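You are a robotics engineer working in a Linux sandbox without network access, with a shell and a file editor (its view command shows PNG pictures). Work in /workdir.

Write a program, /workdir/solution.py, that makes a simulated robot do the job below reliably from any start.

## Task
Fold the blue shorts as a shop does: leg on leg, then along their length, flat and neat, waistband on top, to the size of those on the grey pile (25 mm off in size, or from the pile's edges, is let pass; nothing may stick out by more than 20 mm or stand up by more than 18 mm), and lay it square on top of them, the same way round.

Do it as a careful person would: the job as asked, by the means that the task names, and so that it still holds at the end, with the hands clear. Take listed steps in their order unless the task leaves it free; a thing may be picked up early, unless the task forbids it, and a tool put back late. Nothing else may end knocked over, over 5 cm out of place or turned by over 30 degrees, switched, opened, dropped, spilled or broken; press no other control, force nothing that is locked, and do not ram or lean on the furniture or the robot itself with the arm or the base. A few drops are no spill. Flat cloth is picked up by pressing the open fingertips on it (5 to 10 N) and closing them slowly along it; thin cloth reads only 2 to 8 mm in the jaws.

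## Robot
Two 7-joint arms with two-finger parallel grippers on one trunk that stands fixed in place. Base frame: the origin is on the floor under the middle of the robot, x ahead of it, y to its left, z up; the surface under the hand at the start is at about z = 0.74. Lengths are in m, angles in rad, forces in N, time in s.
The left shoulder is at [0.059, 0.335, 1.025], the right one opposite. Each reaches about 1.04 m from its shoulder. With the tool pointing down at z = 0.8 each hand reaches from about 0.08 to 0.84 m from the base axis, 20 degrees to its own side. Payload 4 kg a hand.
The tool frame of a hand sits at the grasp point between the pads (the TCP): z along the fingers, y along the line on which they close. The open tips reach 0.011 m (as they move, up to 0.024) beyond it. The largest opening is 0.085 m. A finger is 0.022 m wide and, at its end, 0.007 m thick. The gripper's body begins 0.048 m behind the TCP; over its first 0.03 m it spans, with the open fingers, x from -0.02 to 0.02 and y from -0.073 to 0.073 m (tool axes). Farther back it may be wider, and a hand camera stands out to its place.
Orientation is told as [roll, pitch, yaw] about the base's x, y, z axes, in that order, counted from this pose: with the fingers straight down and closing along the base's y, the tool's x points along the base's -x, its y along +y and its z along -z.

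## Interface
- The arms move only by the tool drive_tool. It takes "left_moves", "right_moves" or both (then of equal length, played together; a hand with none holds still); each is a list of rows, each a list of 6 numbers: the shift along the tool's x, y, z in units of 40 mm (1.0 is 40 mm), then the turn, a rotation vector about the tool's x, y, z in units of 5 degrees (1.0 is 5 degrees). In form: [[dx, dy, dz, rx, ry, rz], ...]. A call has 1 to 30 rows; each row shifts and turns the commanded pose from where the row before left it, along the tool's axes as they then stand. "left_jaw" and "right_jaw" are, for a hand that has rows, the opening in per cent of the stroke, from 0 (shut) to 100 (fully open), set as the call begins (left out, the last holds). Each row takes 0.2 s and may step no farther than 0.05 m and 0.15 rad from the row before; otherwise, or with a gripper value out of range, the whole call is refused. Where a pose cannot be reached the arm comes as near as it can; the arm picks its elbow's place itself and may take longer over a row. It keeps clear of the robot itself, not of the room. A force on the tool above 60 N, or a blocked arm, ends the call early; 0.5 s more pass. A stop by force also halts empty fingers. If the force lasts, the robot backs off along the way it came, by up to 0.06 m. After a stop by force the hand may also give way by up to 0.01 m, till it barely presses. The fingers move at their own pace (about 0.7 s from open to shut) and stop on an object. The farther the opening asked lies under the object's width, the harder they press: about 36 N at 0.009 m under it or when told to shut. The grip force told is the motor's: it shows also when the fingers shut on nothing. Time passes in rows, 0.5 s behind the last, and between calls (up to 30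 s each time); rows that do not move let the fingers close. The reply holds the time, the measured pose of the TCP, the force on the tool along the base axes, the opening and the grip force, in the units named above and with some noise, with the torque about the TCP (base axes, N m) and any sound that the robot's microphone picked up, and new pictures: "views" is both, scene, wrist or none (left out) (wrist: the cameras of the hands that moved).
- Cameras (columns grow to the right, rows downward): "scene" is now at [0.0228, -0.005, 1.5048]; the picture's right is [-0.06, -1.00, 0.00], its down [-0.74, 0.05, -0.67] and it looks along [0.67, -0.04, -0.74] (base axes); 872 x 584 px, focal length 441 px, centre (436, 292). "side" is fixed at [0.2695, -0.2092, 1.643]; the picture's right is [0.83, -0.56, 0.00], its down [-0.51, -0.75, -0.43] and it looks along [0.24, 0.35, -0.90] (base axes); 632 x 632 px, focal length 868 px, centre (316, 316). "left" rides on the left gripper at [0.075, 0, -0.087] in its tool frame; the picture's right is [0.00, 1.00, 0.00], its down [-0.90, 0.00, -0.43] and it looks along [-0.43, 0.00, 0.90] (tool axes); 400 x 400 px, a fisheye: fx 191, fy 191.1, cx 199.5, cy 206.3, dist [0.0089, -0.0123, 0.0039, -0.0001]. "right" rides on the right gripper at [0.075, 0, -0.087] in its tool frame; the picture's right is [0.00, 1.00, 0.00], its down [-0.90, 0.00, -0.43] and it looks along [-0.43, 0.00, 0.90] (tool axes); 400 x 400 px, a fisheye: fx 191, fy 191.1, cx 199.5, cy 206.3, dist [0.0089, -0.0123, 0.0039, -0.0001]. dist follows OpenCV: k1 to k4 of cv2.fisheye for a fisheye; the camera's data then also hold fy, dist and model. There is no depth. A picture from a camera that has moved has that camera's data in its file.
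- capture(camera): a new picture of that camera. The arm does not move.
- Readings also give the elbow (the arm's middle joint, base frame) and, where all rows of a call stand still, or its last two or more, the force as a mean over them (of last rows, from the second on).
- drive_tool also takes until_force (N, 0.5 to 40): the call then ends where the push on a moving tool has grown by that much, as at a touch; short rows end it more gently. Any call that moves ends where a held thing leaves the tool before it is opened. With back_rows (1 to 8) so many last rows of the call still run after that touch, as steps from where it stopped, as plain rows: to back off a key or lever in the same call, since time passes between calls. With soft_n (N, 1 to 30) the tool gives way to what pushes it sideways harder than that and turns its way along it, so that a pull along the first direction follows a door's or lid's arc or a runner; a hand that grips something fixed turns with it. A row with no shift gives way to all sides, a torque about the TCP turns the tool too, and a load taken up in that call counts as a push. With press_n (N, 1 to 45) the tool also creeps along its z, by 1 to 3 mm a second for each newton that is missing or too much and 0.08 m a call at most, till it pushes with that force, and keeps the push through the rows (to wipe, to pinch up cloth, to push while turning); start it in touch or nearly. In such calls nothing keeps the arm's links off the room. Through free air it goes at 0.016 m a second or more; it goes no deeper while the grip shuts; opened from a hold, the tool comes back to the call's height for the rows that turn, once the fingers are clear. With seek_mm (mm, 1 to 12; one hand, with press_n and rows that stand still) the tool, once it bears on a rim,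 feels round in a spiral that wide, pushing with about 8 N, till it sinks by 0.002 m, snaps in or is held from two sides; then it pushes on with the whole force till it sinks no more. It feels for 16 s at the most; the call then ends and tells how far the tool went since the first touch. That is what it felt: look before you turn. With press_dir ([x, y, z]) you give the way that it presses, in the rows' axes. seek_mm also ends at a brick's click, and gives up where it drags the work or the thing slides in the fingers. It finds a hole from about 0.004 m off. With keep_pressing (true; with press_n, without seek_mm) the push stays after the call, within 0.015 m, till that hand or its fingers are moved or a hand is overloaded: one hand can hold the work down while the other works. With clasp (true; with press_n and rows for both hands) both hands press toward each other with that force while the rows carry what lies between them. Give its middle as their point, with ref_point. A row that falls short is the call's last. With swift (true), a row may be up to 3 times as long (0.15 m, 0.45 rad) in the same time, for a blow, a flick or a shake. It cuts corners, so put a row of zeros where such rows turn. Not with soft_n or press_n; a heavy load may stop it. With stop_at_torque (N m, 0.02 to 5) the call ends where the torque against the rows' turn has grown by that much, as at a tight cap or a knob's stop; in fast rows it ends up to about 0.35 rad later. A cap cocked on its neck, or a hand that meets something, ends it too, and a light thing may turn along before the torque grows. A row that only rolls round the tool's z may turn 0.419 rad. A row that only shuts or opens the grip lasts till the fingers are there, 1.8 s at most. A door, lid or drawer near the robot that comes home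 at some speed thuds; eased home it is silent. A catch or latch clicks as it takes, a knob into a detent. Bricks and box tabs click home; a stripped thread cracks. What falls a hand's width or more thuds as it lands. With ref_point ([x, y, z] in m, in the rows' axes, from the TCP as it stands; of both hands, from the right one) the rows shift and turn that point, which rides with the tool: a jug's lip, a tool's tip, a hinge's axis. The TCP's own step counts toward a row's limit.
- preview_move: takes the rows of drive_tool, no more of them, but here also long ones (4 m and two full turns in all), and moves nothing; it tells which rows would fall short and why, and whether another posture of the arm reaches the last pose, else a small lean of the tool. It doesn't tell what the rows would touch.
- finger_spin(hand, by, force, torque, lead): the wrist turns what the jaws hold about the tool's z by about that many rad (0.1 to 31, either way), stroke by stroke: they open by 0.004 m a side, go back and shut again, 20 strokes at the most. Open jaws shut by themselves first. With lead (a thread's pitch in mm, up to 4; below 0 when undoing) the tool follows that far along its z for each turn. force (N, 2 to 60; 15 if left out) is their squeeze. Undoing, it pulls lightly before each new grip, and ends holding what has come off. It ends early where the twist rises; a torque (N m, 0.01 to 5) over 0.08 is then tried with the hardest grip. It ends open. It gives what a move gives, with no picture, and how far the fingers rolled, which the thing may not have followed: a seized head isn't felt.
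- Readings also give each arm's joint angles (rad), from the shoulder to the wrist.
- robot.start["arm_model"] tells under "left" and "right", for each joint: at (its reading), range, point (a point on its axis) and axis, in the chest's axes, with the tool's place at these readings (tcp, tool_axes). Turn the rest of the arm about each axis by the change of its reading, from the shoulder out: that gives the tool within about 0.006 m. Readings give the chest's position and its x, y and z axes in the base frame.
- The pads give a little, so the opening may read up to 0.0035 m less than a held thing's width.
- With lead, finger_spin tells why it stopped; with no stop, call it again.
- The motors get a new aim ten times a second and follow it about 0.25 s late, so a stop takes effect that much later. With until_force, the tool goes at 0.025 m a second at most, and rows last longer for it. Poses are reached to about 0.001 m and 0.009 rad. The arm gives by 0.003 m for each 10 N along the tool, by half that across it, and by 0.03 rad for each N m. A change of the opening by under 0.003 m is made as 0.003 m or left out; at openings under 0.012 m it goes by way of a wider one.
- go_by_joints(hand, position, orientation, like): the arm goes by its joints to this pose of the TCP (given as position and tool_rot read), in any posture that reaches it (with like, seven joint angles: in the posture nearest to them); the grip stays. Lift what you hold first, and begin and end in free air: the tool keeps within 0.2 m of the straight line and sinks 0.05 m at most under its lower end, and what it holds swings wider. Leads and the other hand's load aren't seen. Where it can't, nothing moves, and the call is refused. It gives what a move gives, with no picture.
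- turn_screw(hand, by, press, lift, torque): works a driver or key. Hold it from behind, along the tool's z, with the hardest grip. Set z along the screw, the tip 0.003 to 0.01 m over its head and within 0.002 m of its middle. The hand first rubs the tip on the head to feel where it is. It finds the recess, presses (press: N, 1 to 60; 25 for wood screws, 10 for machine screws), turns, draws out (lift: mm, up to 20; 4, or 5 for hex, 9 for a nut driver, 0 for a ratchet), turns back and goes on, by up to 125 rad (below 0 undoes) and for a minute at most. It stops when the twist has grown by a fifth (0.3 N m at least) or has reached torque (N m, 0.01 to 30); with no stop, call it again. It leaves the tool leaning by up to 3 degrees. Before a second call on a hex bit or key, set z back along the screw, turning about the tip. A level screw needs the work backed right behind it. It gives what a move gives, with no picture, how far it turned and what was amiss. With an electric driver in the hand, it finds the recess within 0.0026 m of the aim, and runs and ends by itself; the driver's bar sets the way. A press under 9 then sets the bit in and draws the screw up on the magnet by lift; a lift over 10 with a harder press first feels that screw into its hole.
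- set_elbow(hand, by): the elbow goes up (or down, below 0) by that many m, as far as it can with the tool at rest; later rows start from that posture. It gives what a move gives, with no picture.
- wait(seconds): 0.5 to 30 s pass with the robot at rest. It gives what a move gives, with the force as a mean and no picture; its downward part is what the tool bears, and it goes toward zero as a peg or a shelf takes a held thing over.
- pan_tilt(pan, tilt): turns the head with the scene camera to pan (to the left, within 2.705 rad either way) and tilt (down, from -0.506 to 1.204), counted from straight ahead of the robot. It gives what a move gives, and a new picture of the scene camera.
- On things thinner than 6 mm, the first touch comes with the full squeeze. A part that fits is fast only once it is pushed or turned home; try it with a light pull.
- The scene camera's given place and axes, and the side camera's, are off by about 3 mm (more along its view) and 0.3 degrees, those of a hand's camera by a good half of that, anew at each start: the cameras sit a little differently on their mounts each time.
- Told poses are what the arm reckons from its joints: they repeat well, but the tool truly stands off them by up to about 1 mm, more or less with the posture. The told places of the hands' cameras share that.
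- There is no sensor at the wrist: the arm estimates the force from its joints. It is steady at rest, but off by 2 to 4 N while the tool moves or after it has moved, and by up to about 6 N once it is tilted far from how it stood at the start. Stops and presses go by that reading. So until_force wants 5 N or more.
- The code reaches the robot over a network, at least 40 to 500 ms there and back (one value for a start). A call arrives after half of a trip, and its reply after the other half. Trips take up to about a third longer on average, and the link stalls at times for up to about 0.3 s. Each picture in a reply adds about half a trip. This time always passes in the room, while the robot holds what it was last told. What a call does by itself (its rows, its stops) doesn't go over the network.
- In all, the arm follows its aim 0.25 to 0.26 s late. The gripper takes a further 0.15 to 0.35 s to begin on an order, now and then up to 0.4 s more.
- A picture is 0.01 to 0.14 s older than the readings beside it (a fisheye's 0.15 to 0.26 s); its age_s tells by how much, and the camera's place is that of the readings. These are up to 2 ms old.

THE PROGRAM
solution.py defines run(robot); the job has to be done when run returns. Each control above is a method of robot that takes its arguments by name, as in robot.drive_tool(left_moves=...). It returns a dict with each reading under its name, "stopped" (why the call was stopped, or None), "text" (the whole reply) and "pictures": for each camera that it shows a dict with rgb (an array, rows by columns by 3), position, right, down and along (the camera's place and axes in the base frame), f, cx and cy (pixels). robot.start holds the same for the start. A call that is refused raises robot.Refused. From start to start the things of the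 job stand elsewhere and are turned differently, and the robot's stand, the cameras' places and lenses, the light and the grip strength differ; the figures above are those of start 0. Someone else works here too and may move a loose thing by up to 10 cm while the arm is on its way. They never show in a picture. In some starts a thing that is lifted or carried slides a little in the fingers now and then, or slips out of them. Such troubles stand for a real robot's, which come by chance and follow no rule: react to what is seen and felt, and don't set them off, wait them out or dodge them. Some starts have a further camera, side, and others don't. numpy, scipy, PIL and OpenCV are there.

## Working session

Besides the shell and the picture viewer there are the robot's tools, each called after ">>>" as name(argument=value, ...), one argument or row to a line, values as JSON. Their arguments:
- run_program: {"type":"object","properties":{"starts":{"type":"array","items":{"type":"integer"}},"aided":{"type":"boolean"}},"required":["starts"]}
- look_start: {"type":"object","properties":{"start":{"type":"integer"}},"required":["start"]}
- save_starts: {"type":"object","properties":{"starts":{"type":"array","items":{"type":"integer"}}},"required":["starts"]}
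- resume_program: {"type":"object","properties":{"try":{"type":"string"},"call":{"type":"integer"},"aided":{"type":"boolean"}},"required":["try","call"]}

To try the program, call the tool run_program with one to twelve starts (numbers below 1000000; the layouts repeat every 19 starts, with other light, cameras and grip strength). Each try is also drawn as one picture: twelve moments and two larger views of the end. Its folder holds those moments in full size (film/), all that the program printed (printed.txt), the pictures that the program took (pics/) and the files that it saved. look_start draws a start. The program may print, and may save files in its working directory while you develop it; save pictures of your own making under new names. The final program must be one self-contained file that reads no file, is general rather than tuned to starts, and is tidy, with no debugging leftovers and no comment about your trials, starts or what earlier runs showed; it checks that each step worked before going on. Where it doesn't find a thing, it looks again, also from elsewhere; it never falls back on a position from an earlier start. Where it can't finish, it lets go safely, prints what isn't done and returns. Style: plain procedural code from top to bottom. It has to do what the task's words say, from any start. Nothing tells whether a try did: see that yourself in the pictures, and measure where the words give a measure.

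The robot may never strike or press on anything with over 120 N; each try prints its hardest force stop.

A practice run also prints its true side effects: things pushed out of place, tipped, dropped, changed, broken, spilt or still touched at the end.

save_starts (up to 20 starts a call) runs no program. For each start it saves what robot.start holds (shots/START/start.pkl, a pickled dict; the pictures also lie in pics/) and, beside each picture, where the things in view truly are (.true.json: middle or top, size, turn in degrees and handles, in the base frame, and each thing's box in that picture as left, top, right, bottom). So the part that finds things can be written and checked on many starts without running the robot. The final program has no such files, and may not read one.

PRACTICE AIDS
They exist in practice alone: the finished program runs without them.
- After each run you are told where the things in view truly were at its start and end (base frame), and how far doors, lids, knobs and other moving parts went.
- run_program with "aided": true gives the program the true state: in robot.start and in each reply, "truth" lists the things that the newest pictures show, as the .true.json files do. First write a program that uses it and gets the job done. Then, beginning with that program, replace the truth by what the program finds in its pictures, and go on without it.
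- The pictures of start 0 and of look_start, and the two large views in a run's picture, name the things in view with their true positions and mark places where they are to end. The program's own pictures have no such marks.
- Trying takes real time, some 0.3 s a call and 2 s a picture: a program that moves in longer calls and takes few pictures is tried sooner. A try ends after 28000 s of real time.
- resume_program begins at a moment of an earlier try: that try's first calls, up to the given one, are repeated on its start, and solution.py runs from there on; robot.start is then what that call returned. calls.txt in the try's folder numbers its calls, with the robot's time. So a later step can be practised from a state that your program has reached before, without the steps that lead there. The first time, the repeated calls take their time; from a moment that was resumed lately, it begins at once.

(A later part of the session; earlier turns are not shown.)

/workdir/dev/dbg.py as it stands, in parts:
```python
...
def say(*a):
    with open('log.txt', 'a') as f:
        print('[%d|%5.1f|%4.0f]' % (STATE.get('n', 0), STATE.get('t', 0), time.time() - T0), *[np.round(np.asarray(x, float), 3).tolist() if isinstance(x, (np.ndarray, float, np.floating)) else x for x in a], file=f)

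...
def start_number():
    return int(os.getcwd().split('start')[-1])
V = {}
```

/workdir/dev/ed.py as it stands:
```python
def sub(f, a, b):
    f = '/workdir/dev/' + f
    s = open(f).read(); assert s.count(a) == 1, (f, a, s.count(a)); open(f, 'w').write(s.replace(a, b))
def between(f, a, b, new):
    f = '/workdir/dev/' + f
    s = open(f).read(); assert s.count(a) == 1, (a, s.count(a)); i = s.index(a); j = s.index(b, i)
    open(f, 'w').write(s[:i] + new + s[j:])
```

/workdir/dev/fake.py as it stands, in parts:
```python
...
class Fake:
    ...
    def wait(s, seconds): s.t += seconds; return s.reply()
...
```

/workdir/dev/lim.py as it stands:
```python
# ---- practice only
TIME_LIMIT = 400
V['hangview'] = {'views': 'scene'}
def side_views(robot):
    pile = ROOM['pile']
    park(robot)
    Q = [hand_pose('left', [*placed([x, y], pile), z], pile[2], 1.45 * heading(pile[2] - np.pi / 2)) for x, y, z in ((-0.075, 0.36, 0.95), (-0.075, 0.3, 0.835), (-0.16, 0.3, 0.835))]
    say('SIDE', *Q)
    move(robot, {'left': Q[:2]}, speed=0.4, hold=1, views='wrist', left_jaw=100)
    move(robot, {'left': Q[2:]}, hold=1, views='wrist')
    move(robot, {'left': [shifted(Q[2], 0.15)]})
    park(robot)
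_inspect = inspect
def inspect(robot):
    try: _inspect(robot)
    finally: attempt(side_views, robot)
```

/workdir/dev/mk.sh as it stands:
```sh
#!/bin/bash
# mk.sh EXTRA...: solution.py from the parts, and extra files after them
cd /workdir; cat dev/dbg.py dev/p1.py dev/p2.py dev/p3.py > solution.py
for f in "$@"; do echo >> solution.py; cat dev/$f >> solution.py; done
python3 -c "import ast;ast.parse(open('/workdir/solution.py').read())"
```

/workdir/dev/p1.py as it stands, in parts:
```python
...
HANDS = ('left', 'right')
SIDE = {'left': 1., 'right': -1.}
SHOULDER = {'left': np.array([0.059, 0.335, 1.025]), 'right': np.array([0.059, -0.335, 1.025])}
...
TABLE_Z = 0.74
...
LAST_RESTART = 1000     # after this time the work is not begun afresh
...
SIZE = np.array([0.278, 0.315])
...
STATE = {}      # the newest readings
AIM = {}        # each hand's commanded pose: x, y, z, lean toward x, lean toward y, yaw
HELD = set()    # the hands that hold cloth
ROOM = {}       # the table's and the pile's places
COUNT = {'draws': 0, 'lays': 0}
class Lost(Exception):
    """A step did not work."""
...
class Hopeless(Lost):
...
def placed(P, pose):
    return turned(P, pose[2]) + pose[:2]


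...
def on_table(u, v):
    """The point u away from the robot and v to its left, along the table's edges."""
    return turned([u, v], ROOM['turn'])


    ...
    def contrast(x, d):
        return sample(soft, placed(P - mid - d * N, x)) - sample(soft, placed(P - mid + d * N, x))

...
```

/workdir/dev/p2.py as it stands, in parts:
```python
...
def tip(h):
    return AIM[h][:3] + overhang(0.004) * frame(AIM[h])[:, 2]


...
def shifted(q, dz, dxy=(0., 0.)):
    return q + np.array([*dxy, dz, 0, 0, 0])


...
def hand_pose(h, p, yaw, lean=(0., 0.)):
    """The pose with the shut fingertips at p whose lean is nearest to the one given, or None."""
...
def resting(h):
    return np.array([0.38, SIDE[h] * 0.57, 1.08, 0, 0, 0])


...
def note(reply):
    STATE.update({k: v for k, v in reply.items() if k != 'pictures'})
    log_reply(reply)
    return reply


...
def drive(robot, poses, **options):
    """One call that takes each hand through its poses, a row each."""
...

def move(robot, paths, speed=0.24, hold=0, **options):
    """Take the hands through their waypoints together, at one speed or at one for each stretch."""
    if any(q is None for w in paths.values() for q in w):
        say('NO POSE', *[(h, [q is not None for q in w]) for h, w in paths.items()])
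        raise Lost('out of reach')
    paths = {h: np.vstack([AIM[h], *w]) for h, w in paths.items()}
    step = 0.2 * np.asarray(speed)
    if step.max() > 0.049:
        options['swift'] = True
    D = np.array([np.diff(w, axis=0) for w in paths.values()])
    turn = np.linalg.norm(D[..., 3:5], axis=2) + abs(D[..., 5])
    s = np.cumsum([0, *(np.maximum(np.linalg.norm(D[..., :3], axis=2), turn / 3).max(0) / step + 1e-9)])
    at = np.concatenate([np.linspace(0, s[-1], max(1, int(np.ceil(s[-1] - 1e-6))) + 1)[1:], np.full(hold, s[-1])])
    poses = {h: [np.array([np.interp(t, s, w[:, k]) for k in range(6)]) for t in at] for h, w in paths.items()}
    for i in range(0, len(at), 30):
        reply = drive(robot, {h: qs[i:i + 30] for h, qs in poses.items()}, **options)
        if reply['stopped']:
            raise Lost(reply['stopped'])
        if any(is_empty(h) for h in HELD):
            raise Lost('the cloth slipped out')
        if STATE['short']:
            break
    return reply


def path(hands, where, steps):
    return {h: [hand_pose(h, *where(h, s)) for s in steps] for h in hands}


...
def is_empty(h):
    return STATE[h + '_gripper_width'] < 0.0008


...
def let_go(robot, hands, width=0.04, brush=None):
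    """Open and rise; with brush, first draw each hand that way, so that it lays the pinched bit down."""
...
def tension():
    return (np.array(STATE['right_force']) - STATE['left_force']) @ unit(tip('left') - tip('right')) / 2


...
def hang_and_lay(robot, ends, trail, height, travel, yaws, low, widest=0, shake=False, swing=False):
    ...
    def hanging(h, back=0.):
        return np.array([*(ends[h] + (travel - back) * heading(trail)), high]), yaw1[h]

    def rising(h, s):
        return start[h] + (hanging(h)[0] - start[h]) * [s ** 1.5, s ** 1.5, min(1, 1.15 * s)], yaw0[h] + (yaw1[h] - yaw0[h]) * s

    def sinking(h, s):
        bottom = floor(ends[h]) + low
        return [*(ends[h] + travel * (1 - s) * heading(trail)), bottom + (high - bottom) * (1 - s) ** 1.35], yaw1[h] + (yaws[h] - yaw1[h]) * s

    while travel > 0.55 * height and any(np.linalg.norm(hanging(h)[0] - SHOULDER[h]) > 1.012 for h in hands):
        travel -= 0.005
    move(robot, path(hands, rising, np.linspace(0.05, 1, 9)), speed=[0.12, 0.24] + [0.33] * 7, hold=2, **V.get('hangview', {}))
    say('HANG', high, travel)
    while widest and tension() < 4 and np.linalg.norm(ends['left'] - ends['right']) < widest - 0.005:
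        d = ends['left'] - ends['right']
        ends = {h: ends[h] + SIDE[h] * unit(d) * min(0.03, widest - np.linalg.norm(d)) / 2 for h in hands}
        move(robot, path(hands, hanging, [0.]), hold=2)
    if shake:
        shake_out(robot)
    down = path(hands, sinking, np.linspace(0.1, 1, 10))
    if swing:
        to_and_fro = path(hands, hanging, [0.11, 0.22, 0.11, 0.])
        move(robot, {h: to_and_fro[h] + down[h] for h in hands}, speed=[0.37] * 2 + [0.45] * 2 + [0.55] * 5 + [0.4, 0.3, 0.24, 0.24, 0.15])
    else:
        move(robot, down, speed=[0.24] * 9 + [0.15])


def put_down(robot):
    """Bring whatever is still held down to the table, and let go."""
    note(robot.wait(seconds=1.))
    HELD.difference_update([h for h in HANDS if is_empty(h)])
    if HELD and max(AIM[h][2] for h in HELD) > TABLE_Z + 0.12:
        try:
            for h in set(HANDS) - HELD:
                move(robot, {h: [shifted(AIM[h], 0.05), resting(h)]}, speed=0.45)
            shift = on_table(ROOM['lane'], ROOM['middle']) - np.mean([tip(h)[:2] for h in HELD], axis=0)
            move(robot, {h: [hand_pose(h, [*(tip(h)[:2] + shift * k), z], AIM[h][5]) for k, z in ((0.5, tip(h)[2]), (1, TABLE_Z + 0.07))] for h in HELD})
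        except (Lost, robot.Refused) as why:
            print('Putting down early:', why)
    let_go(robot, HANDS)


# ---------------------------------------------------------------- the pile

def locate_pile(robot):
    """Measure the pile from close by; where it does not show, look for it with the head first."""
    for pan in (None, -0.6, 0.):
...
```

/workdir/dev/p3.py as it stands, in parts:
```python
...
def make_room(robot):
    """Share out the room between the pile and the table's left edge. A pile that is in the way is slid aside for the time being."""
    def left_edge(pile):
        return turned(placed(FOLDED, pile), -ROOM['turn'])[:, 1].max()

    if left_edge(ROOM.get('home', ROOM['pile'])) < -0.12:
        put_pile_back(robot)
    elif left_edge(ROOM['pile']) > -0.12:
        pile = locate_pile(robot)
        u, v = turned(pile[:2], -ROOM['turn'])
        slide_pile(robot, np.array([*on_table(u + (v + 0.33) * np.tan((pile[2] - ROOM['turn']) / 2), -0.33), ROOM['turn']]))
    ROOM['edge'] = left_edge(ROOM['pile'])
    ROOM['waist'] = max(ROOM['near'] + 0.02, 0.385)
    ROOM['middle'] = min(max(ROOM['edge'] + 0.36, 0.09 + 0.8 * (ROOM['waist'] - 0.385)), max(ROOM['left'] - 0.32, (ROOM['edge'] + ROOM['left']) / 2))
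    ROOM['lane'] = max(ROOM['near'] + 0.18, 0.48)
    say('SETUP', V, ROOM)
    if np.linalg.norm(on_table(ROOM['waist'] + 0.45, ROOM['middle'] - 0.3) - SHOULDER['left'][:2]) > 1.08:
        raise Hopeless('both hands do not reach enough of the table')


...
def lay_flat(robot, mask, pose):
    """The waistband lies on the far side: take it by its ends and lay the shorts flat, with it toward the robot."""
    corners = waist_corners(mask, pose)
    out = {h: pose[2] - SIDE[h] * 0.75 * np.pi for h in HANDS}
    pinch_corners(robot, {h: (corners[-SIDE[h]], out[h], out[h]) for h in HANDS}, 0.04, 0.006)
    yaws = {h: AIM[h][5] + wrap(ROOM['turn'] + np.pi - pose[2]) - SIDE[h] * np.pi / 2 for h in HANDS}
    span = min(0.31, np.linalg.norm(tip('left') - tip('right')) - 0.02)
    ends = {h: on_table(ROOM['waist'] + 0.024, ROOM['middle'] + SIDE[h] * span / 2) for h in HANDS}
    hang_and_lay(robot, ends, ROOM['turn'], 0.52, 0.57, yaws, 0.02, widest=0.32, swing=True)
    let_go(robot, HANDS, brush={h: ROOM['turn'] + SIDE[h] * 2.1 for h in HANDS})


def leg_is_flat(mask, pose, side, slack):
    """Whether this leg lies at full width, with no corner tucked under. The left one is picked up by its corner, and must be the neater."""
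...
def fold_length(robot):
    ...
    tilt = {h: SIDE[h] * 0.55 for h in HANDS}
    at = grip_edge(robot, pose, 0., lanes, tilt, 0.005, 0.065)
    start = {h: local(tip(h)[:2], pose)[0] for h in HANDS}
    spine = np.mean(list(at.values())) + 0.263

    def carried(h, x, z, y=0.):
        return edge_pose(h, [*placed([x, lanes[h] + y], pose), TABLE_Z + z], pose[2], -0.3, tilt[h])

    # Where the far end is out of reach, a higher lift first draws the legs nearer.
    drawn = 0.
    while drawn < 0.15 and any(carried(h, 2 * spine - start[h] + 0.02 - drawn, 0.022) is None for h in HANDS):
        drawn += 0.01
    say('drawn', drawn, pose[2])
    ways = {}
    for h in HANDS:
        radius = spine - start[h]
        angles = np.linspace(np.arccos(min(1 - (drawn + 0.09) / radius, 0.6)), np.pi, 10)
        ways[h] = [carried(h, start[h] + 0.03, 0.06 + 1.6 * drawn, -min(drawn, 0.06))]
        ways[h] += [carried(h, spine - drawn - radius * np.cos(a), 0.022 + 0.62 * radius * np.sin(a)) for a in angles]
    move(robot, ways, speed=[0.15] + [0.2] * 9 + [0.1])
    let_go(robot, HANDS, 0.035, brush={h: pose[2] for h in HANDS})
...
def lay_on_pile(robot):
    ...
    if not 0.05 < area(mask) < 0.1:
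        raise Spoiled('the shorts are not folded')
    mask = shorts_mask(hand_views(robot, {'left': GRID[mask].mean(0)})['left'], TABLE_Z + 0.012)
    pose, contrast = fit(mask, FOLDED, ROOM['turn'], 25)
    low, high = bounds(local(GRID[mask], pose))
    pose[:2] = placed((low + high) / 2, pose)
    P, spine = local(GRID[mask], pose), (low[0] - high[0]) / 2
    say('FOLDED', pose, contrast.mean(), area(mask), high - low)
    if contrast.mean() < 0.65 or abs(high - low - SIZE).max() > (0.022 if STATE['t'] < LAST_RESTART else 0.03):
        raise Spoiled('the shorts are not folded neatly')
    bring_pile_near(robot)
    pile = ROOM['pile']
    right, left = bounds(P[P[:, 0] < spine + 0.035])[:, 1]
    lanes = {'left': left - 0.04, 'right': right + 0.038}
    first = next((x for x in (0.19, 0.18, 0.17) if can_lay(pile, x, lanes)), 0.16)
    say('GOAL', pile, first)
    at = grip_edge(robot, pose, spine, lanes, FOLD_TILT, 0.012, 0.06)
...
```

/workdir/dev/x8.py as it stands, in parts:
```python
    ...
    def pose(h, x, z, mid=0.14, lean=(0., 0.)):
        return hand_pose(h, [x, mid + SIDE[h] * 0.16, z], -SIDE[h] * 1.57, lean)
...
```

```bash
cd /workdir/dev; for i in 1 2 3; do cp p$i.py old9_p$i.py; done; cat > e9.py <<'E'
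from ed import *
between('p2.py', 'def move(robot, paths', 'def path(hands', '''def need_reach(paths):
    if any(q is None for w in paths.values() for q in w):
        say('NO POSE', *[(h, [q is not None for q in w]) for h, w in paths.items()])
        raise Lost('out of reach')


def follow(robot, poses, **options):
    """Take the hands through their poses, a row each, and check that nothing stopped them or slipped out."""
    need_reach(poses)
    for i in range(0, max(map(len, poses.values())), 30):
        reply = drive(robot, {h: qs[i:i + 30] for h, qs in poses.items()}, **options)
        if reply['stopped']:
            raise Lost(reply['stopped'])
        if any(is_empty(h) for h in HELD):
            raise Lost('the cloth slipped out')
        if STATE['short']:
            break
    return reply


def move(robot, paths, speed=0.24, hold=0, **options):
    """Take the hands through their waypoints together, at one speed or at one for each stretch."""
    need_reach(paths)
    paths = {h: np.vstack([AIM[h], *w]) for h, w in paths.items()}
    step = 0.2 * np.asarray(speed)
    if step.max() > 0.049:
        options['swift'] = True
    D = np.array([np.diff(w, axis=0) for w in paths.values()])
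    turn = np.linalg.norm(D[..., 3:5], axis=2) + abs(D[..., 5])
    s = np.cumsum([0, *(np.maximum(np.linalg.norm(D[..., :3], axis=2), turn / 3).max(0) / step + 1e-9)])
    at = np.concatenate([np.linspace(0, s[-1], max(1, int(np.ceil(s[-1] - 1e-6))) + 1)[1:], np.full(hold, s[-1])])
    poses = {h: [np.array([np.interp(t, s, w[:, k]) for k in range(6)]) for t in at] for h, w in paths.items()}
    return follow(robot, poses, **options)


''')
sub('p2.py', "SHOULDER[h]) > 1.012 for h in hands):", "SHOULDER[h]) > (0.99 if swing else 1.012) for h in hands):")
between('p2.py', "    down = path(hands, sinking", "def put_down", '''    if swing:
        # The rows keep time with the cloth's own swing, and the hands straighten evenly, so that no joint holds them back.
        lean = {h: AIM[h][3:5] for h in hands}
        out = path(hands, lambda h, back: (*hanging(h, back), lean[h] * (1 - back / 0.65)), V.get('backs', (0.05, 0.1, 0.15, 0.1, 0.05, 0., 0.03)))
        down = path(hands, lambda h, s: (*sinking(h, s), lean[h] * (1 - s ** 0.8)), V.get('S', (0.18, 0.3, 0.42, 0.54, 0.65, 0.75, 0.83, 0.9, 0.96, 1.)))
        follow(robot, {h: out[h] + down[h] for h in hands}, swift=True)
    else:
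        move(robot, path(hands, sinking, np.linspace(0.1, 1, 10)), speed=[0.24] * 9 + [0.15])


''')
between('p2.py', "def put_down", "# ---------------------------------------------------------------- the pile", '''def put_down(robot):
    """Bring whatever is still held, or is caught between the hands, down to the table, and let go."""
    note(robot.wait(seconds=1.))
    HELD.difference_update([h for h in HANDS if is_empty(h)])
    if tension() > 5:
        HELD.update(h for h in HANDS if not is_empty(h))
    if HELD and max(AIM[h][2] for h in HELD) > TABLE_Z + 0.12:
        try:
            for h in set(HANDS) - HELD:
                move(robot, {h: [shifted(AIM[h], 0.05), resting(h)]}, speed=0.45)
            ends = {h: on_table(ROOM['lane'], ROOM['middle'] + SIDE[h] * 0.14 * (len(HELD) - 1)) for h in HELD}
            move(robot, {h: [hand_pose(h, [*(tip(h)[:2] + end) / 2, tip(h)[2]], AIM[h][5]), hand_pose(h, [*end, TABLE_Z + 0.07], AIM[h][5])]
                         for h, end in ends.items()})
        except (Lost, robot.Refused) as why:
            print('Putting down early:', why)
    let_go(robot, HANDS)


''')
sub('p3.py', '''    let_go(robot, HANDS, brush={h: ROOM['turn'] + SIDE[h] * 2.1 for h in HANDS})
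''', '''    let_go(robot, HANDS, brush={h: ROOM['turn'] + SIDE[h] * 2.1 for h in HANDS})
    # Should the waistband hang stretched on the fingers, this slackens it, and it drops off.
    move(robot, {h: [shifted(AIM[h], 0.02, on_table(0., -SIDE[h] * 0.055))] for h in HANDS}, hold=1)
''')
sub('p3.py', "u + (v + 0.33) * np.tan((pile[2] - ROOM['turn']) / 2), -0.33)", "u + (v + 0.35) * np.tan((pile[2] - ROOM['turn']) / 2), -0.35)")
between('p3.py', "    # Where the far end is out of reach, a higher", "    say('drawn'", '''    # Where the far end is near the limit of the reach, a higher lift first draws the legs nearer.
    far = max(np.linalg.norm(placed([2 * spine - start[h], lanes[h]], pose) - SHOULDER[h][:2]) for h in HANDS)
    drawn = V.get('drawn', np.clip(far - 0.92, 0, 0.12))
''')
sub('p3.py', "say('drawn', drawn, pose[2])", "say('drawn', drawn, pose[2], far)")
sub('p3.py', '''    if contrast.mean() < 0.65 or abs(high - low - SIZE).max() > (0.022 if STATE['t'] < LAST_RESTART else 0.03):''',
 '''    least, most = (0.72, 0.022) if STATE['t'] < LAST_RESTART else (0.65, 0.03)
    if contrast.mean() < least or abs(high - low - SIZE).max() > most:''')
E
python3 e9.py && cd .. && dev/mk.sh dry0.py && cd dev && python3 t_dry.py 2>&1 | cut -c1-200
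```

```text
The shorts lie folded on the pile.
The shorts lie folded on the pile.
Not done, from the step 'make_room' on: both hands do not reach enough of the table.
The shorts lie folded on the pile.
The shorts lie folded on the pile.
The shorts lie folded on the pile.
The shorts lie folded on the pile.
The shorts lie folded on the pile.
The shorts lie folded on the pile.
The shorts lie folded on the pile.
The shorts lie folded on the pile.
The shorts lie folded on the pile.
The shorts lie folded on the pile.
The shorts lie folded on the pile.
The shorts lie folded on the pile.
The shorts lie folded on the pile.
The shorts lie folded on the pile.
The shorts lie folded on the pile.
The shorts lie folded on the pile.
0 t=140 calls 77
    [42| 72.8|   2] hem -0.303 0.018 [0.824, -0.21, 0.773, 0.733, -0.522, 0.66]
    [54| 94.5|   2] drawn 0.0 0.013 0.857
    [61|110.0|   2] GOAL [0.5, -0.463, -0.122] 0.19
1 t=142 calls 77
    [42| 72.6|   2] hem -0.305 0.018 [0.826, -0.204, 0.773, 0.736, -0.517, 0.671]
    [54| 94.5|   2] drawn 0.0 0.018 0.858
    [61|109.8|   2] GOAL [0.611, -0.548, 0.332] 0.19
2 t=10 calls 9
    [5|  6.3|   0] LOST make_room Hopeless('both hands do not reach enough of the table')
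    [9| 10.5|   0] END
3 t=171 calls 89
    [42| 73.0|   2] hem -0.304 0.032 [0.824, -0.261, 0.783, 0.875, -0.682, 0.671]
    [54| 94.7|   2] drawn 0.0 0.018 0.862
    [61|110.4|   2] PUSH right [0.596, -0.747, -0.262] [0.586, -0.561, 0.368] [0.54, -0.897, 0.764, 0.189, -0.019, -1.928] [0.631, -0.715, 0.758, 0.035, 0.095, -1.298]
    [65|122.2|   2] GOAL [0.586, -0.561, 0.368] 0.19
    [81|153.7|   3] PUSH right [0.586, -0.561, 0.368] [0.596, -0.747, -0.262] [0.543, -0.394, 0.759, 0.198, -0.513, -1.203] [0.66, -0.586, 0.759, -0.142, -0.531, -1.833]
    [88|170.0|   3] BACK [-0.0, 0.0] -0.001 0.996 0.075
4 t=140 calls 77
    [42| 72.6|   1] hem -0.305 0.018 [0.826, -0.204, 0.773, 0.736, -0.517, 0.671]
    [54| 94.5|   2] drawn 0.0 0.018 0.858
    [61|109.8|   2] GOAL [0.419, -0.483, -0.017] 0.19
5 t=162 calls 88
    [42| 73.2|   1] hem -0.303 0.019 [0.831, -0.227, 0.771, 0.825, -0.6, 0.671]
    [54| 95.1|   2] drawn 0.0 0.023 0.858
    [61|110.8|   2] PUSH right [0.607, -0.554, 0.14] [0.6, -0.519, 0.26] [0.616, -0.715, 0.757, 0.018, 0.133, -1.527] [0.628, -0.677, 0.756, -0.024, 0.148, -1.407]
    [65|119.6|   2] GOAL [0.6, -0.519, 0.26] 0.19
    [81|149.9|   3] PUSH right [0.6, -0.519, 0.26] [0.607, -0.554, 0.14] [0.575, -0.348, 0.759, 0.141, -0.532, -1.311] [0.603, -0.381, 0.759, 0.077, -0.545, -1.431]
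    [87|161.0|   3] BACK [0.0, -0.0] 0.001 0.995 0.075
6 t=141 calls 77
    [42| 73.2|   1] hem -0.304 0.018 [0.828, -0.221, 0.772, 0.778, -0.562, 0.683]
    [54| 94.9|   2] drawn 0.0 0.033 0.853
    [61|110.4|   2] GOAL [0.514, -0.535, 0.349] 0.19
7 t=140 calls 77
    [42| 72.8|   1] hem -0.305 0.018 [0.826, -0.204, 0.773, 0.736, -0.517, 0.671]
    [54| 94.7|   2] drawn 0.0 0.018 0.858
    [61|110.0|   2] GOAL [0.465, -0.498, -0.14] 0.19
8 t=141 calls 77
    [42| 72.6|   2] hem -0.303 0.018 [0.82, -0.166, 0.776, 0.627, -0.412, 0.66]
    [54| 94.5|   2] drawn 0.0 0.013 0.873
    [61|110.4|   2] GOAL [0.574, -0.405, -0.175] 0.19
9 t=176 calls 94
    [7| 10.1|   0] PUSH left [0.598, -0.185, 0.192] [0.614, -0.345, 0.009] [0.585, -0.013, 0.759, 0.105, -0.54, -1.379] [0.633, -0.173, 0.759, 0.005, -0.55, -1.562]
    [14| 24.6|   0] BACK [0.0, 0.0] 0.0 0.32 0.045
    [52| 93.1|   2] hem -0.305 0.018 [0.821, -0.123, 0.777, 0.566, -0.34, 0.681]
       CLOSE 0.132 {'l': [0.82, -0.12, 0.78], 'r': [0.39, -0.01, 0.78]} ('Lupper7', 'Rfore11', [0.29, 0.05, -0.96], [0.16, 0.2, -0.97])
    [64|115.0|   2] drawn 0.0 0.028 0.89
    [71|131.1|   2] GOAL [0.614, -0.345, 0.009] 0.19
    [87|160.8|   3] PUSH right [0.614, -0.345, 0.009] [0.598, -0.185, 0.192] [0.602, -0.509, 0.759, 0.048, 0.548, 1.484] [0.616, -0.349, 0.759, -0.053, 0.547, 1.667]
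    [93|174.3|   3] BACK [0.0, 0.0] -0.0 0.996 0.075
10 t=170 calls 88
    [42| 75.0|   1] hem -0.303 0.048 [0.922, -0.169, 0.797, 1.01, -0.59, 0.44]
    [54| 97.1|   2] drawn 0.055 0.023 0.975
    [61|113.0|   2] PUSH right [0.721, -0.601, -0.105] [0.698, -0.451, 0.405] [0.689, -0.758, 0.767, 0.254, -0.003, -1.771] [0.747, -0.603, 0.764, 0.178, 0.056, -1.261]
    [65|124.2|   2] GOAL [0.698, -0.451, 0.405] 0.19
    [81|154.5|   3] PUSH right [0.698, -0.451, 0.405] [0.721, -0.601, -0.105] [0.649, -0.286, 0.759, 0.217, -0.505, -1.166] [0.758, -0.432, 0.763, 0.032, -0.56, -1.676]
    [87|169.0|   3] BACK [-0.0, -0.0] -0.003 0.995 0.074
11 t=167 calls 88
    [42| 73.2|   1] hem -0.303 0.018 [0.84, -0.19, 0.772, 0.772, -0.519, 0.671]
    [54| 95.1|   2] drawn 0.0 0.023 0.878
    [61|111.0|   2] PUSH right [0.658, -0.611, -0.14] [0.647, -0.478, 0.31] [0.622, -0.767, 0.761, 0.13, 0.073, -1.806] [0.682, -0.634, 0.759, 0.049, 0.108, -1.356]
    [65|121.6|   2] GOAL [0.647, -0.478, 0.31] 0.19
    [81|151.9|   3] PUSH right [0.647, -0.478, 0.31] [0.658, -0.611, -0.14] [0.613, -0.308, 0.759, 0.168, -0.524, -1.26] [0.702, -0.444, 0.759, -0.077, -0.545, -1.71]
    [87|165.8|   3] BACK [0.0, 0.0] 0.0 0.996 0.075
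12 t=170 calls 88
    [42| 74.2|   1] hem -0.303 0.019 [0.839, -0.217, 0.772, 0.833, -0.589, 0.671]
    [54| 96.1|   2] drawn 0.0 0.023 0.867
    [61|112.2|   2] PUSH right [0.648, -0.619, -0.297] [0.652, -0.459, 0.243] [0.588, -0.768, 0.758, 0.081, 0.12, -1.963] [0.678, -0.618, 0.758, 0.033, 0.124, -1.423]
    [65|123.6|   2] GOAL [0.652, -0.459, 0.243] 0.19
    [81|153.7|   3] PUSH right [0.652, -0.459, 0.243] [0.648, -0.619, -0.297] [0.63, -0.288, 0.759, 0.132, -0.534, -1.328] [0.717, -0.461, 0.76, -0.131, -0.532, -1.868]
    [87|168.6|   3] BACK [0.0, 0.0] 0.001 0.996 0.075
13 t=180 calls 94
    [7| 10.5|   0] PUSH left [0.653, -0.095, 0.105] [0.666, -0.35, 0.0] [0.655, 0.078, 0.759, 0.057, -0.547, -1.466] [0.686, -0.178, 0.761, 0.046, -0.588, -1.571]
    [14| 26.6|   0] BACK [0.0, 0.0] 0.0 0.349 0.047
    [52| 95.1|   2] hem -0.305 0.018 [0.818, -0.131, 0.777, 0.588, -0.361, 0.671]
    [64|117.0|   2] drawn 0.0 0.018 0.886
    [71|132.9|   2] GOAL [0.666, -0.35, 0.0] 0.19
    [87|162.8|   3] PUSH right [0.666, -0.35, 0.0] [0.653, -0.095, 0.105] [0.653, -0.514, 0.759, 0.053, 0.547, 1.475] [0.657, -0.26, 0.759, -0.005, 0.55, 1.58]
    [93|177.9|   3] BACK [-0.0, 0.0] 0.0 0.996 0.075
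14 t=143 calls 77
    [42| 73.6|   1] hem -0.304 0.018 [0.866, -0.162, 0.772, 0.817, -0.504, 0.592]
    [54| 95.9|   2] drawn 0.003 0.018 0.923
    [61|112.4|   2] GOAL [0.699, -0.47, 0.419] 0.19
15 t=141 calls 77
    [42| 72.4|   2] hem -0.305 0.018 [0.826, -0.204, 0.773, 0.736, -0.517, 0.671]
    [54| 94.3|   2] drawn 0.0 0.018 0.858
    [61|109.8|   2] GOAL [0.656, -0.5, 0.419] 0.19
16 t=165 calls 88
    [42| 72.4|   1] hem -0.305 0.018 [0.826, -0.204, 0.773, 0.736, -0.517, 0.671]
    [54| 94.3|   2] drawn 0.0 0.018 0.858
    [61|109.8|   2] PUSH right [0.656, -0.542, -0.192] [0.657, -0.435, 0.168] [0.612, -0.697, 0.756, 0.043, 0.144, -1.859] [0.671, -0.595, 0.756, -0.011, 0.15, -1.499]
    [65|120.2|   2] GOAL [0.657, -0.435, 0.168] 0.19
    [81|150.1|   3] PUSH right [0.657, -0.435, 0.168] [0.656, -0.542, -0.192] [0.648, -0.262, 0.759, 0.092, -0.542, -1.403] [0.708, -0.377, 0.759, -0.105, -0.54, -1.763]
    [87|164.0|   3] BACK [0.001, -0.0] -0.001 0.996 0.074
17 t=178 calls 94
    [7| 10.1|   0] PUSH left [0.485, -0.107, -0.384] [0.438, -0.35, 0.0] [0.568, 0.045, 0.759, -0.206, -0.51, -1.955] [0.458, -0.178, 0.759, 0.0, -0.55, -1.571]
    [14| 26.0|   0] BACK [0.0, 0.0] 0.0 0.35 0.047
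    [52| 94.3|   2] hem -0.305 0.018 [0.818, -0.131, 0.777, 0.588, -0.361, 0.671]
    [64|116.2|   2] drawn 0.0 0.018 0.886
    [71|131.9|   2] GOAL [0.438, -0.35, 0.0] 0.19
    [87|161.2|   3] PUSH right [0.438, -0.35, 0.0] [0.485, -0.107, -0.384] [0.424, -0.514, 0.759, 0.053, 0.547, 1.475] [0.411, -0.254, 0.76, 0.225, 0.481, 1.091]
    [93|175.7|   3] BACK [0.0, 0.0] -0.0 0.996 0.075
18 t=141 calls 77
    [42| 73.0|   1] hem -0.303 0.018 [0.836, -0.188, 0.773, 0.747, -0.502, 0.679]
    [54| 94.9|   2] drawn 0.0 0.033 0.872
       CLOSE 0.130 {'l': [0.9, 0.13, 0.87], 'r': [0.9, -0.06, 0.87]} ('Lcam0', 'Rcam0', [0.49, -0.42, -0.76], [0.54, 0.46, -0.71])
    [61|110.8|   2] GOAL [0.628, -0.442, 0.0] 0.19
```

```bash
cd /workdir; cat > dev/x9.py <<'E'
# ---- practice only
TIME_LIMIT, LAST_RESTART = 430, 300
V.pop('hangview', None)
if start_number() % 2: V['backs'] = (0.06, 0.12, 0.18, 0.12, 0.06, 0., 0.05)
if start_number() in (152, 160, 158): V['drawn'] = 0.07
_flat = lies_flat
def lies_flat(mask, pose, slack):
    ok = _flat(mask, pose, slack)
    if ok and not V.get('forced') and STATE['t'] < 200:
        V['forced'] = 1; COUNT['lays'] -= 1
        say('FORCED')
        return False
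    V['forced'] = V.get('forced') or ok
    return ok
E
dev/mk.sh lim.py x9.py
```

```text
(no output)
```

>>> run_program(
  starts=[162,181,200,166,185,165,161,169,152,155,160,158],
  aided=true,
)

```text
start 162: the program ran to its end; ended at 379 s after 160 calls; force stops 0; side effects: none; picture: runs/036_start162/film.png
truly, at the start (base frame, m): blue shorts middle [0.677, -0.214, 0.769], its own corners (two of the hem, then the upper outer ends) [[0.609, -0.148, 0.748], [0.591, -0.264, 0.741], [0.75, -0.239, 0.742], [0.655, -0.118, 0.745]], the middle of its top edge [0.76, -0.134, 0.742], 20% lying open
truly, at the end (base frame, m): blue shorts middle [0.697, -0.587, 0.783], its own corners (two of the hem, then the upper outer ends) [[0.774, -0.764, 0.766], [0.776, -0.744, 0.786], [0.821, -0.649, 0.787], [0.806, -0.646, 0.798]], the middle of its top edge [0.826, -0.477, 0.796], 29% lying open
Not done, from the step 'inspect' on: the shorts do not lie square on the pile.

start 181: the program ran to its end; ended at 396 s after 159 calls; force stops 0; side effects: none; picture: runs/036_start181/film.png
truly, at the start (base frame, m): blue shorts middle [0.677, -0.214, 0.769], its own corners (two of the hem, then the upper outer ends) [[0.609, -0.148, 0.748], [0.591, -0.264, 0.741], [0.75, -0.239, 0.742], [0.655, -0.118, 0.745]], the middle of its top edge [0.76, -0.134, 0.742], 20% lying open
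truly, at the end (base frame, m): blue shorts middle [0.711, -0.58, 0.782], its own corners (two of the hem, then the upper outer ends) [[0.757, -0.785, 0.777], [0.804, -0.714, 0.776], [0.803, -0.638, 0.805], [0.839, -0.636, 0.779]], the middle of its top edge [0.834, -0.47, 0.797], 31% lying open
Not done, from the step 'inspect' on: the shorts do not lie square on the pile.

start 200: the program ran to its end; ended at 390 s after 145 calls; force stops 0; side effects: none; picture: runs/036_start200/film.png
truly, at the start (base frame, m): blue shorts middle [0.677, -0.214, 0.769], its own corners (two of the hem, then the upper outer ends) [[0.609, -0.148, 0.748], [0.591, -0.264, 0.741], [0.75, -0.239, 0.742], [0.655, -0.118, 0.745]], the middle of its top edge [0.76, -0.134, 0.742], 20% lying open
truly, at the end (base frame, m): blue shorts middle [0.709, -0.587, 0.783], its own corners (two of the hem, then the upper outer ends) [[0.786, -0.74, 0.79], [0.815, -0.705, 0.778], [0.815, -0.646, 0.808], [0.847, -0.625, 0.789]], the middle of its top edge [0.827, -0.479, 0.79], 29% lying open
Not done, from the step 'inspect' on: the shorts do not lie square on the pile.

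start 166: the program ran to its end; ended at 310 s after 129 calls; force stops 0; side effects: none; picture: runs/036_start166/film.png
truly, at the start (base frame, m): blue shorts middle [0.608, -0.139, 0.769], its own corners (two of the hem, then the upper outer ends) [[0.55, -0.063, 0.748], [0.516, -0.176, 0.741], [0.676, -0.174, 0.742], [0.6, -0.04, 0.745]], the middle of its top edge [0.702, -0.071, 0.742], 20% lying open; folded grey shorts middle [0.689, -0.47, 0.764], turned -66.0 degrees; folded grey shorts middle [0.677, -0.468, 0.748], turned -68.0 degrees
truly, at the end (base frame, m): blue shorts middle [0.671, -0.457, 0.782], its own corners (two of the hem, then the upper outer ends) [[0.799, -0.551, 0.774], [0.793, -0.573, 0.784], [0.824, -0.44, 0.788], [0.782, -0.44, 0.8]], the middle of its top edge [0.742, -0.285, 0.8], 31% lying open
The shorts lie folded on the pile.

start 185: the program ran to its end; ended at 307 s after 137 calls; force stops 0; side effects: none; picture: runs/036_start185/film.png
truly, at the start (base frame, m): blue shorts middle [0.608, -0.139, 0.769], its own corners (two of the hem, then the upper outer ends) [[0.55, -0.063, 0.748], [0.516, -0.176, 0.741], [0.676, -0.174, 0.742], [0.6, -0.04, 0.745]], the middle of its top edge [0.702, -0.071, 0.742], 20% lying open; folded grey shorts middle [0.689, -0.47, 0.764], turned -66.0 degrees; folded grey shorts middle [0.677, -0.468, 0.748], turned -68.0 degrees
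truly, at the end (base frame, m): blue shorts middle [0.684, -0.451, 0.782], its own corners (two of the hem, then the upper outer ends) [[0.824, -0.551, 0.766], [0.828, -0.568, 0.764], [0.832, -0.428, 0.786], [0.804, -0.45, 0.805]], the middle of its top edge [0.738, -0.288, 0.8], 30% lying open; folded grey shorts middle [0.689, -0.47, 0.764], turned -66.0 degrees
The shorts lie folded on the pile.

start 165: the program ran to its end; ended at 482 s after 210 calls; force stops 0; side effects: none; picture: runs/036_start165/film.png
truly, at the start (base frame, m): blue shorts middle [0.589, 0.291, 0.769], its own corners (two of the hem, then the upper outer ends) [[0.551, 0.378, 0.748], [0.491, 0.278, 0.741], [0.646, 0.24, 0.742], [0.605, 0.389, 0.745]], the middle of its top edge [0.696, 0.334, 0.742], 20% lying open; folded grey shorts middle [0.643, -0.095, 0.764], turned -84.0 degrees; folded grey shorts middle [0.638, -0.106, 0.748], turned -87.0 degrees
truly, at the end (base frame, m): blue shorts middle [0.641, -0.062, 0.782], its own corners (two of the hem, then the upper outer ends) [[0.707, -0.244, 0.77], [0.722, -0.184, 0.779], [0.761, -0.102, 0.796], [0.78, -0.075, 0.781]], the middle of its top edge [0.745, 0.081, 0.801], 31% lying open
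The shorts lie folded on the pile.

start 161: the program ran to its end; ended at 374 s after 156 calls; force stops 0; side effects: none; picture: runs/036_start161/film.png
truly, at the start (base frame, m): blue shorts middle [0.575, 0.184, 0.769], its own corners (two of the hem, then the upper outer ends) [[0.542, 0.274, 0.748], [0.476, 0.177, 0.741], [0.629, 0.13, 0.742], [0.597, 0.281, 0.745]], the middle of its top edge [0.684, 0.22, 0.742], 20% lying open; folded grey shorts middle [0.588, -0.185, 0.764], turned -79.0 degrees; folded grey shorts middle [0.585, -0.191, 0.748], turned -82.0 degrees
truly, at the end (base frame, m): blue shorts middle [0.586, -0.154, 0.783], its own corners (two of the hem, then the upper outer ends) [[0.711, -0.271, 0.786], [0.694, -0.309, 0.775], [0.73, -0.164, 0.795], [0.701, -0.168, 0.794]], the middle of its top edge [0.671, -0.003, 0.803], 31% lying open
The shorts lie folded on the pile.

start 169: the program ran to its end; ended at 392 s after 157 calls; force stops 0; side effects: none; picture: runs/036_start169/film.png
truly, at the start (base frame, m): blue shorts middle [0.494, 0.295, 0.769], its own corners (two of the hem, then the upper outer ends) [[0.444, 0.376, 0.748], [0.398, 0.268, 0.741], [0.558, 0.252, 0.742], [0.497, 0.394, 0.745]], the middle of its top edge [0.594, 0.351, 0.742], 20% lying open; folded grey shorts middle [0.475, -0.107, 0.764], turned -112.0 degrees; folded grey shorts middle [0.477, -0.103, 0.748], turned -115.0 degrees
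truly, at the end (base frame, m): blue shorts middle [0.485, -0.064, 0.782], its own corners (two of the hem, then the upper outer ends) [[0.545, -0.199, 0.773], [0.481, -0.254, 0.783], [0.601, -0.173, 0.784], [0.569, -0.154, 0.804]], the middle of its top edge [0.653, -0.005, 0.792], 33% lying open
The shorts lie folded on the pile.

start 152: the program ran to its end; ended at 348 s after 132 calls; force stops 0; side effects: none; picture: runs/036_start152/film.png
truly, at the start (base frame, m): blue shorts middle [0.492, -0.053, 0.769], its own corners (two of the hem, then the upper outer ends) [[0.429, 0.019, 0.748], [0.402, -0.095, 0.741], [0.562, -0.084, 0.742], [0.478, 0.045, 0.745]], the middle of its top edge [0.581, 0.02, 0.742], 20% lying open; folded grey shorts middle [0.49, -0.463, 0.764], turned -97.0 degrees; folded grey shorts middle [0.483, -0.467, 0.748], turned -100.0 degrees
truly, at the end (base frame, m): blue shorts middle [0.49, -0.445, 0.782], its own corners (two of the hem, then the upper outer ends) [[0.554, -0.617, 0.774], [0.558, -0.597, 0.756], [0.592, -0.49, 0.801], [0.615, -0.517, 0.781]], the middle of its top edge [0.616, -0.344, 0.789], 29% lying open; folded grey shorts middle [0.49, -0.463, 0.764], turned -97.0 degrees; folded grey shorts middle [0.483, -0.467, 0.748], turned -100.0 degrees
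Not done, from the step 'inspect' on: the shorts do not lie square on the pile.

start 155: the program ran to its end; ended at 344 s after 137 calls; force stops 0; side effects: none; picture: runs/036_start155/film.png
truly, at the start (base frame, m): blue shorts middle [0.528, -0.225, 0.769], its own corners (two of the hem, then the upper outer ends) [[0.457, -0.162, 0.748], [0.444, -0.278, 0.741], [0.602, -0.248, 0.742], [0.502, -0.13, 0.745]], the middle of its top edge [0.608, -0.142, 0.742], 20% lying open; folded grey shorts middle [0.586, -0.747, 0.764], turned -105.0 degrees; folded grey shorts middle [0.584, -0.747, 0.748], turned -107.0 degrees
truly, at the end (base frame, m): blue shorts middle [0.575, -0.733, 0.783], its own corners (two of the hem, then the upper outer ends) [[0.618, -0.894, 0.769], [0.603, -0.91, 0.779], [0.692, -0.819, 0.785], [0.675, -0.793, 0.8]], the middle of its top edge [0.733, -0.658, 0.794], 30% lying open; folded grey shorts middle [0.581, -0.743, 0.764], turned -105.0 degrees; folded grey shorts middle [0.582, -0.735, 0.748], turned -105.0 degrees
The shorts lie folded on the pile.

start 160: the program ran to its end; ended at 448 s after 210 calls; force stops 0; side effects: none; picture: runs/036_start160/film.png
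truly, at the start (base frame, m): blue shorts middle [0.532, 0.148, 0.769], its own corners (two of the hem, then the upper outer ends) [[0.48, 0.227, 0.748], [0.437, 0.118, 0.741], [0.597, 0.107, 0.742], [0.531, 0.246, 0.745]], the middle of its top edge [0.63, 0.208, 0.742], 20% lying open; folded grey shorts middle [0.564, -0.405, 0.764], turned -100.0 degrees; folded grey shorts middle [0.559, -0.407, 0.748], turned -103.0 degrees
truly, at the end (base frame, m): blue shorts middle [0.617, 0.131, 0.744], its own corners (two of the hem, then the upper outer ends) [[0.843, -0.151, 0.745], [0.834, 0.405, 0.755], [0.398, 0.289, 0.754], [0.409, -0.034, 0.754]], the middle of its top edge [0.372, 0.126, 0.742], 94% lying open; folded grey shorts middle [0.564, -0.405, 0.764], turned -100.0 degrees; folded grey shorts middle [0.559, -0.407, 0.748], turned -103.0 degrees
Not done, from the step 'spread' on: the shorts would not lie flat.

start 158: the program ran to its end; ended at 450 s after 214 calls; force stops 0; side effects: none; picture: runs/036_start158/film.png
truly, at the start (base frame, m): blue shorts middle [0.411, -0.197, 0.769], its own corners (two of the hem, then the upper outer ends) [[0.36, -0.117, 0.748], [0.316, -0.226, 0.741], [0.476, -0.239, 0.742], [0.412, -0.098, 0.745]], the middle of its top edge [0.51, -0.139, 0.742], 20% lying open; folded grey shorts middle [0.504, -0.535, 0.764], turned -70.0 degrees; folded grey shorts middle [0.496, -0.536, 0.748], turned -73.0 degrees
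truly, at the end (base frame, m): blue shorts middle [0.727, -0.093, 0.752], its own corners (two of the hem, then the upper outer ends) [[0.82, -0.209, 0.747], [0.788, -0.218, 0.764], [0.871, -0.155, 0.754], [0.851, -0.142, 0.759]], the middle of its top edge [0.862, 0.019, 0.768], 30% lying open; folded grey shorts middle [0.504, -0.535, 0.764], turned -70.0 degrees; folded grey shorts middle [0.496, -0.536, 0.748], turned -73.0 degrees
Not done, from the step 'lay_on_pile' on: the shorts are not folded neatly.
```

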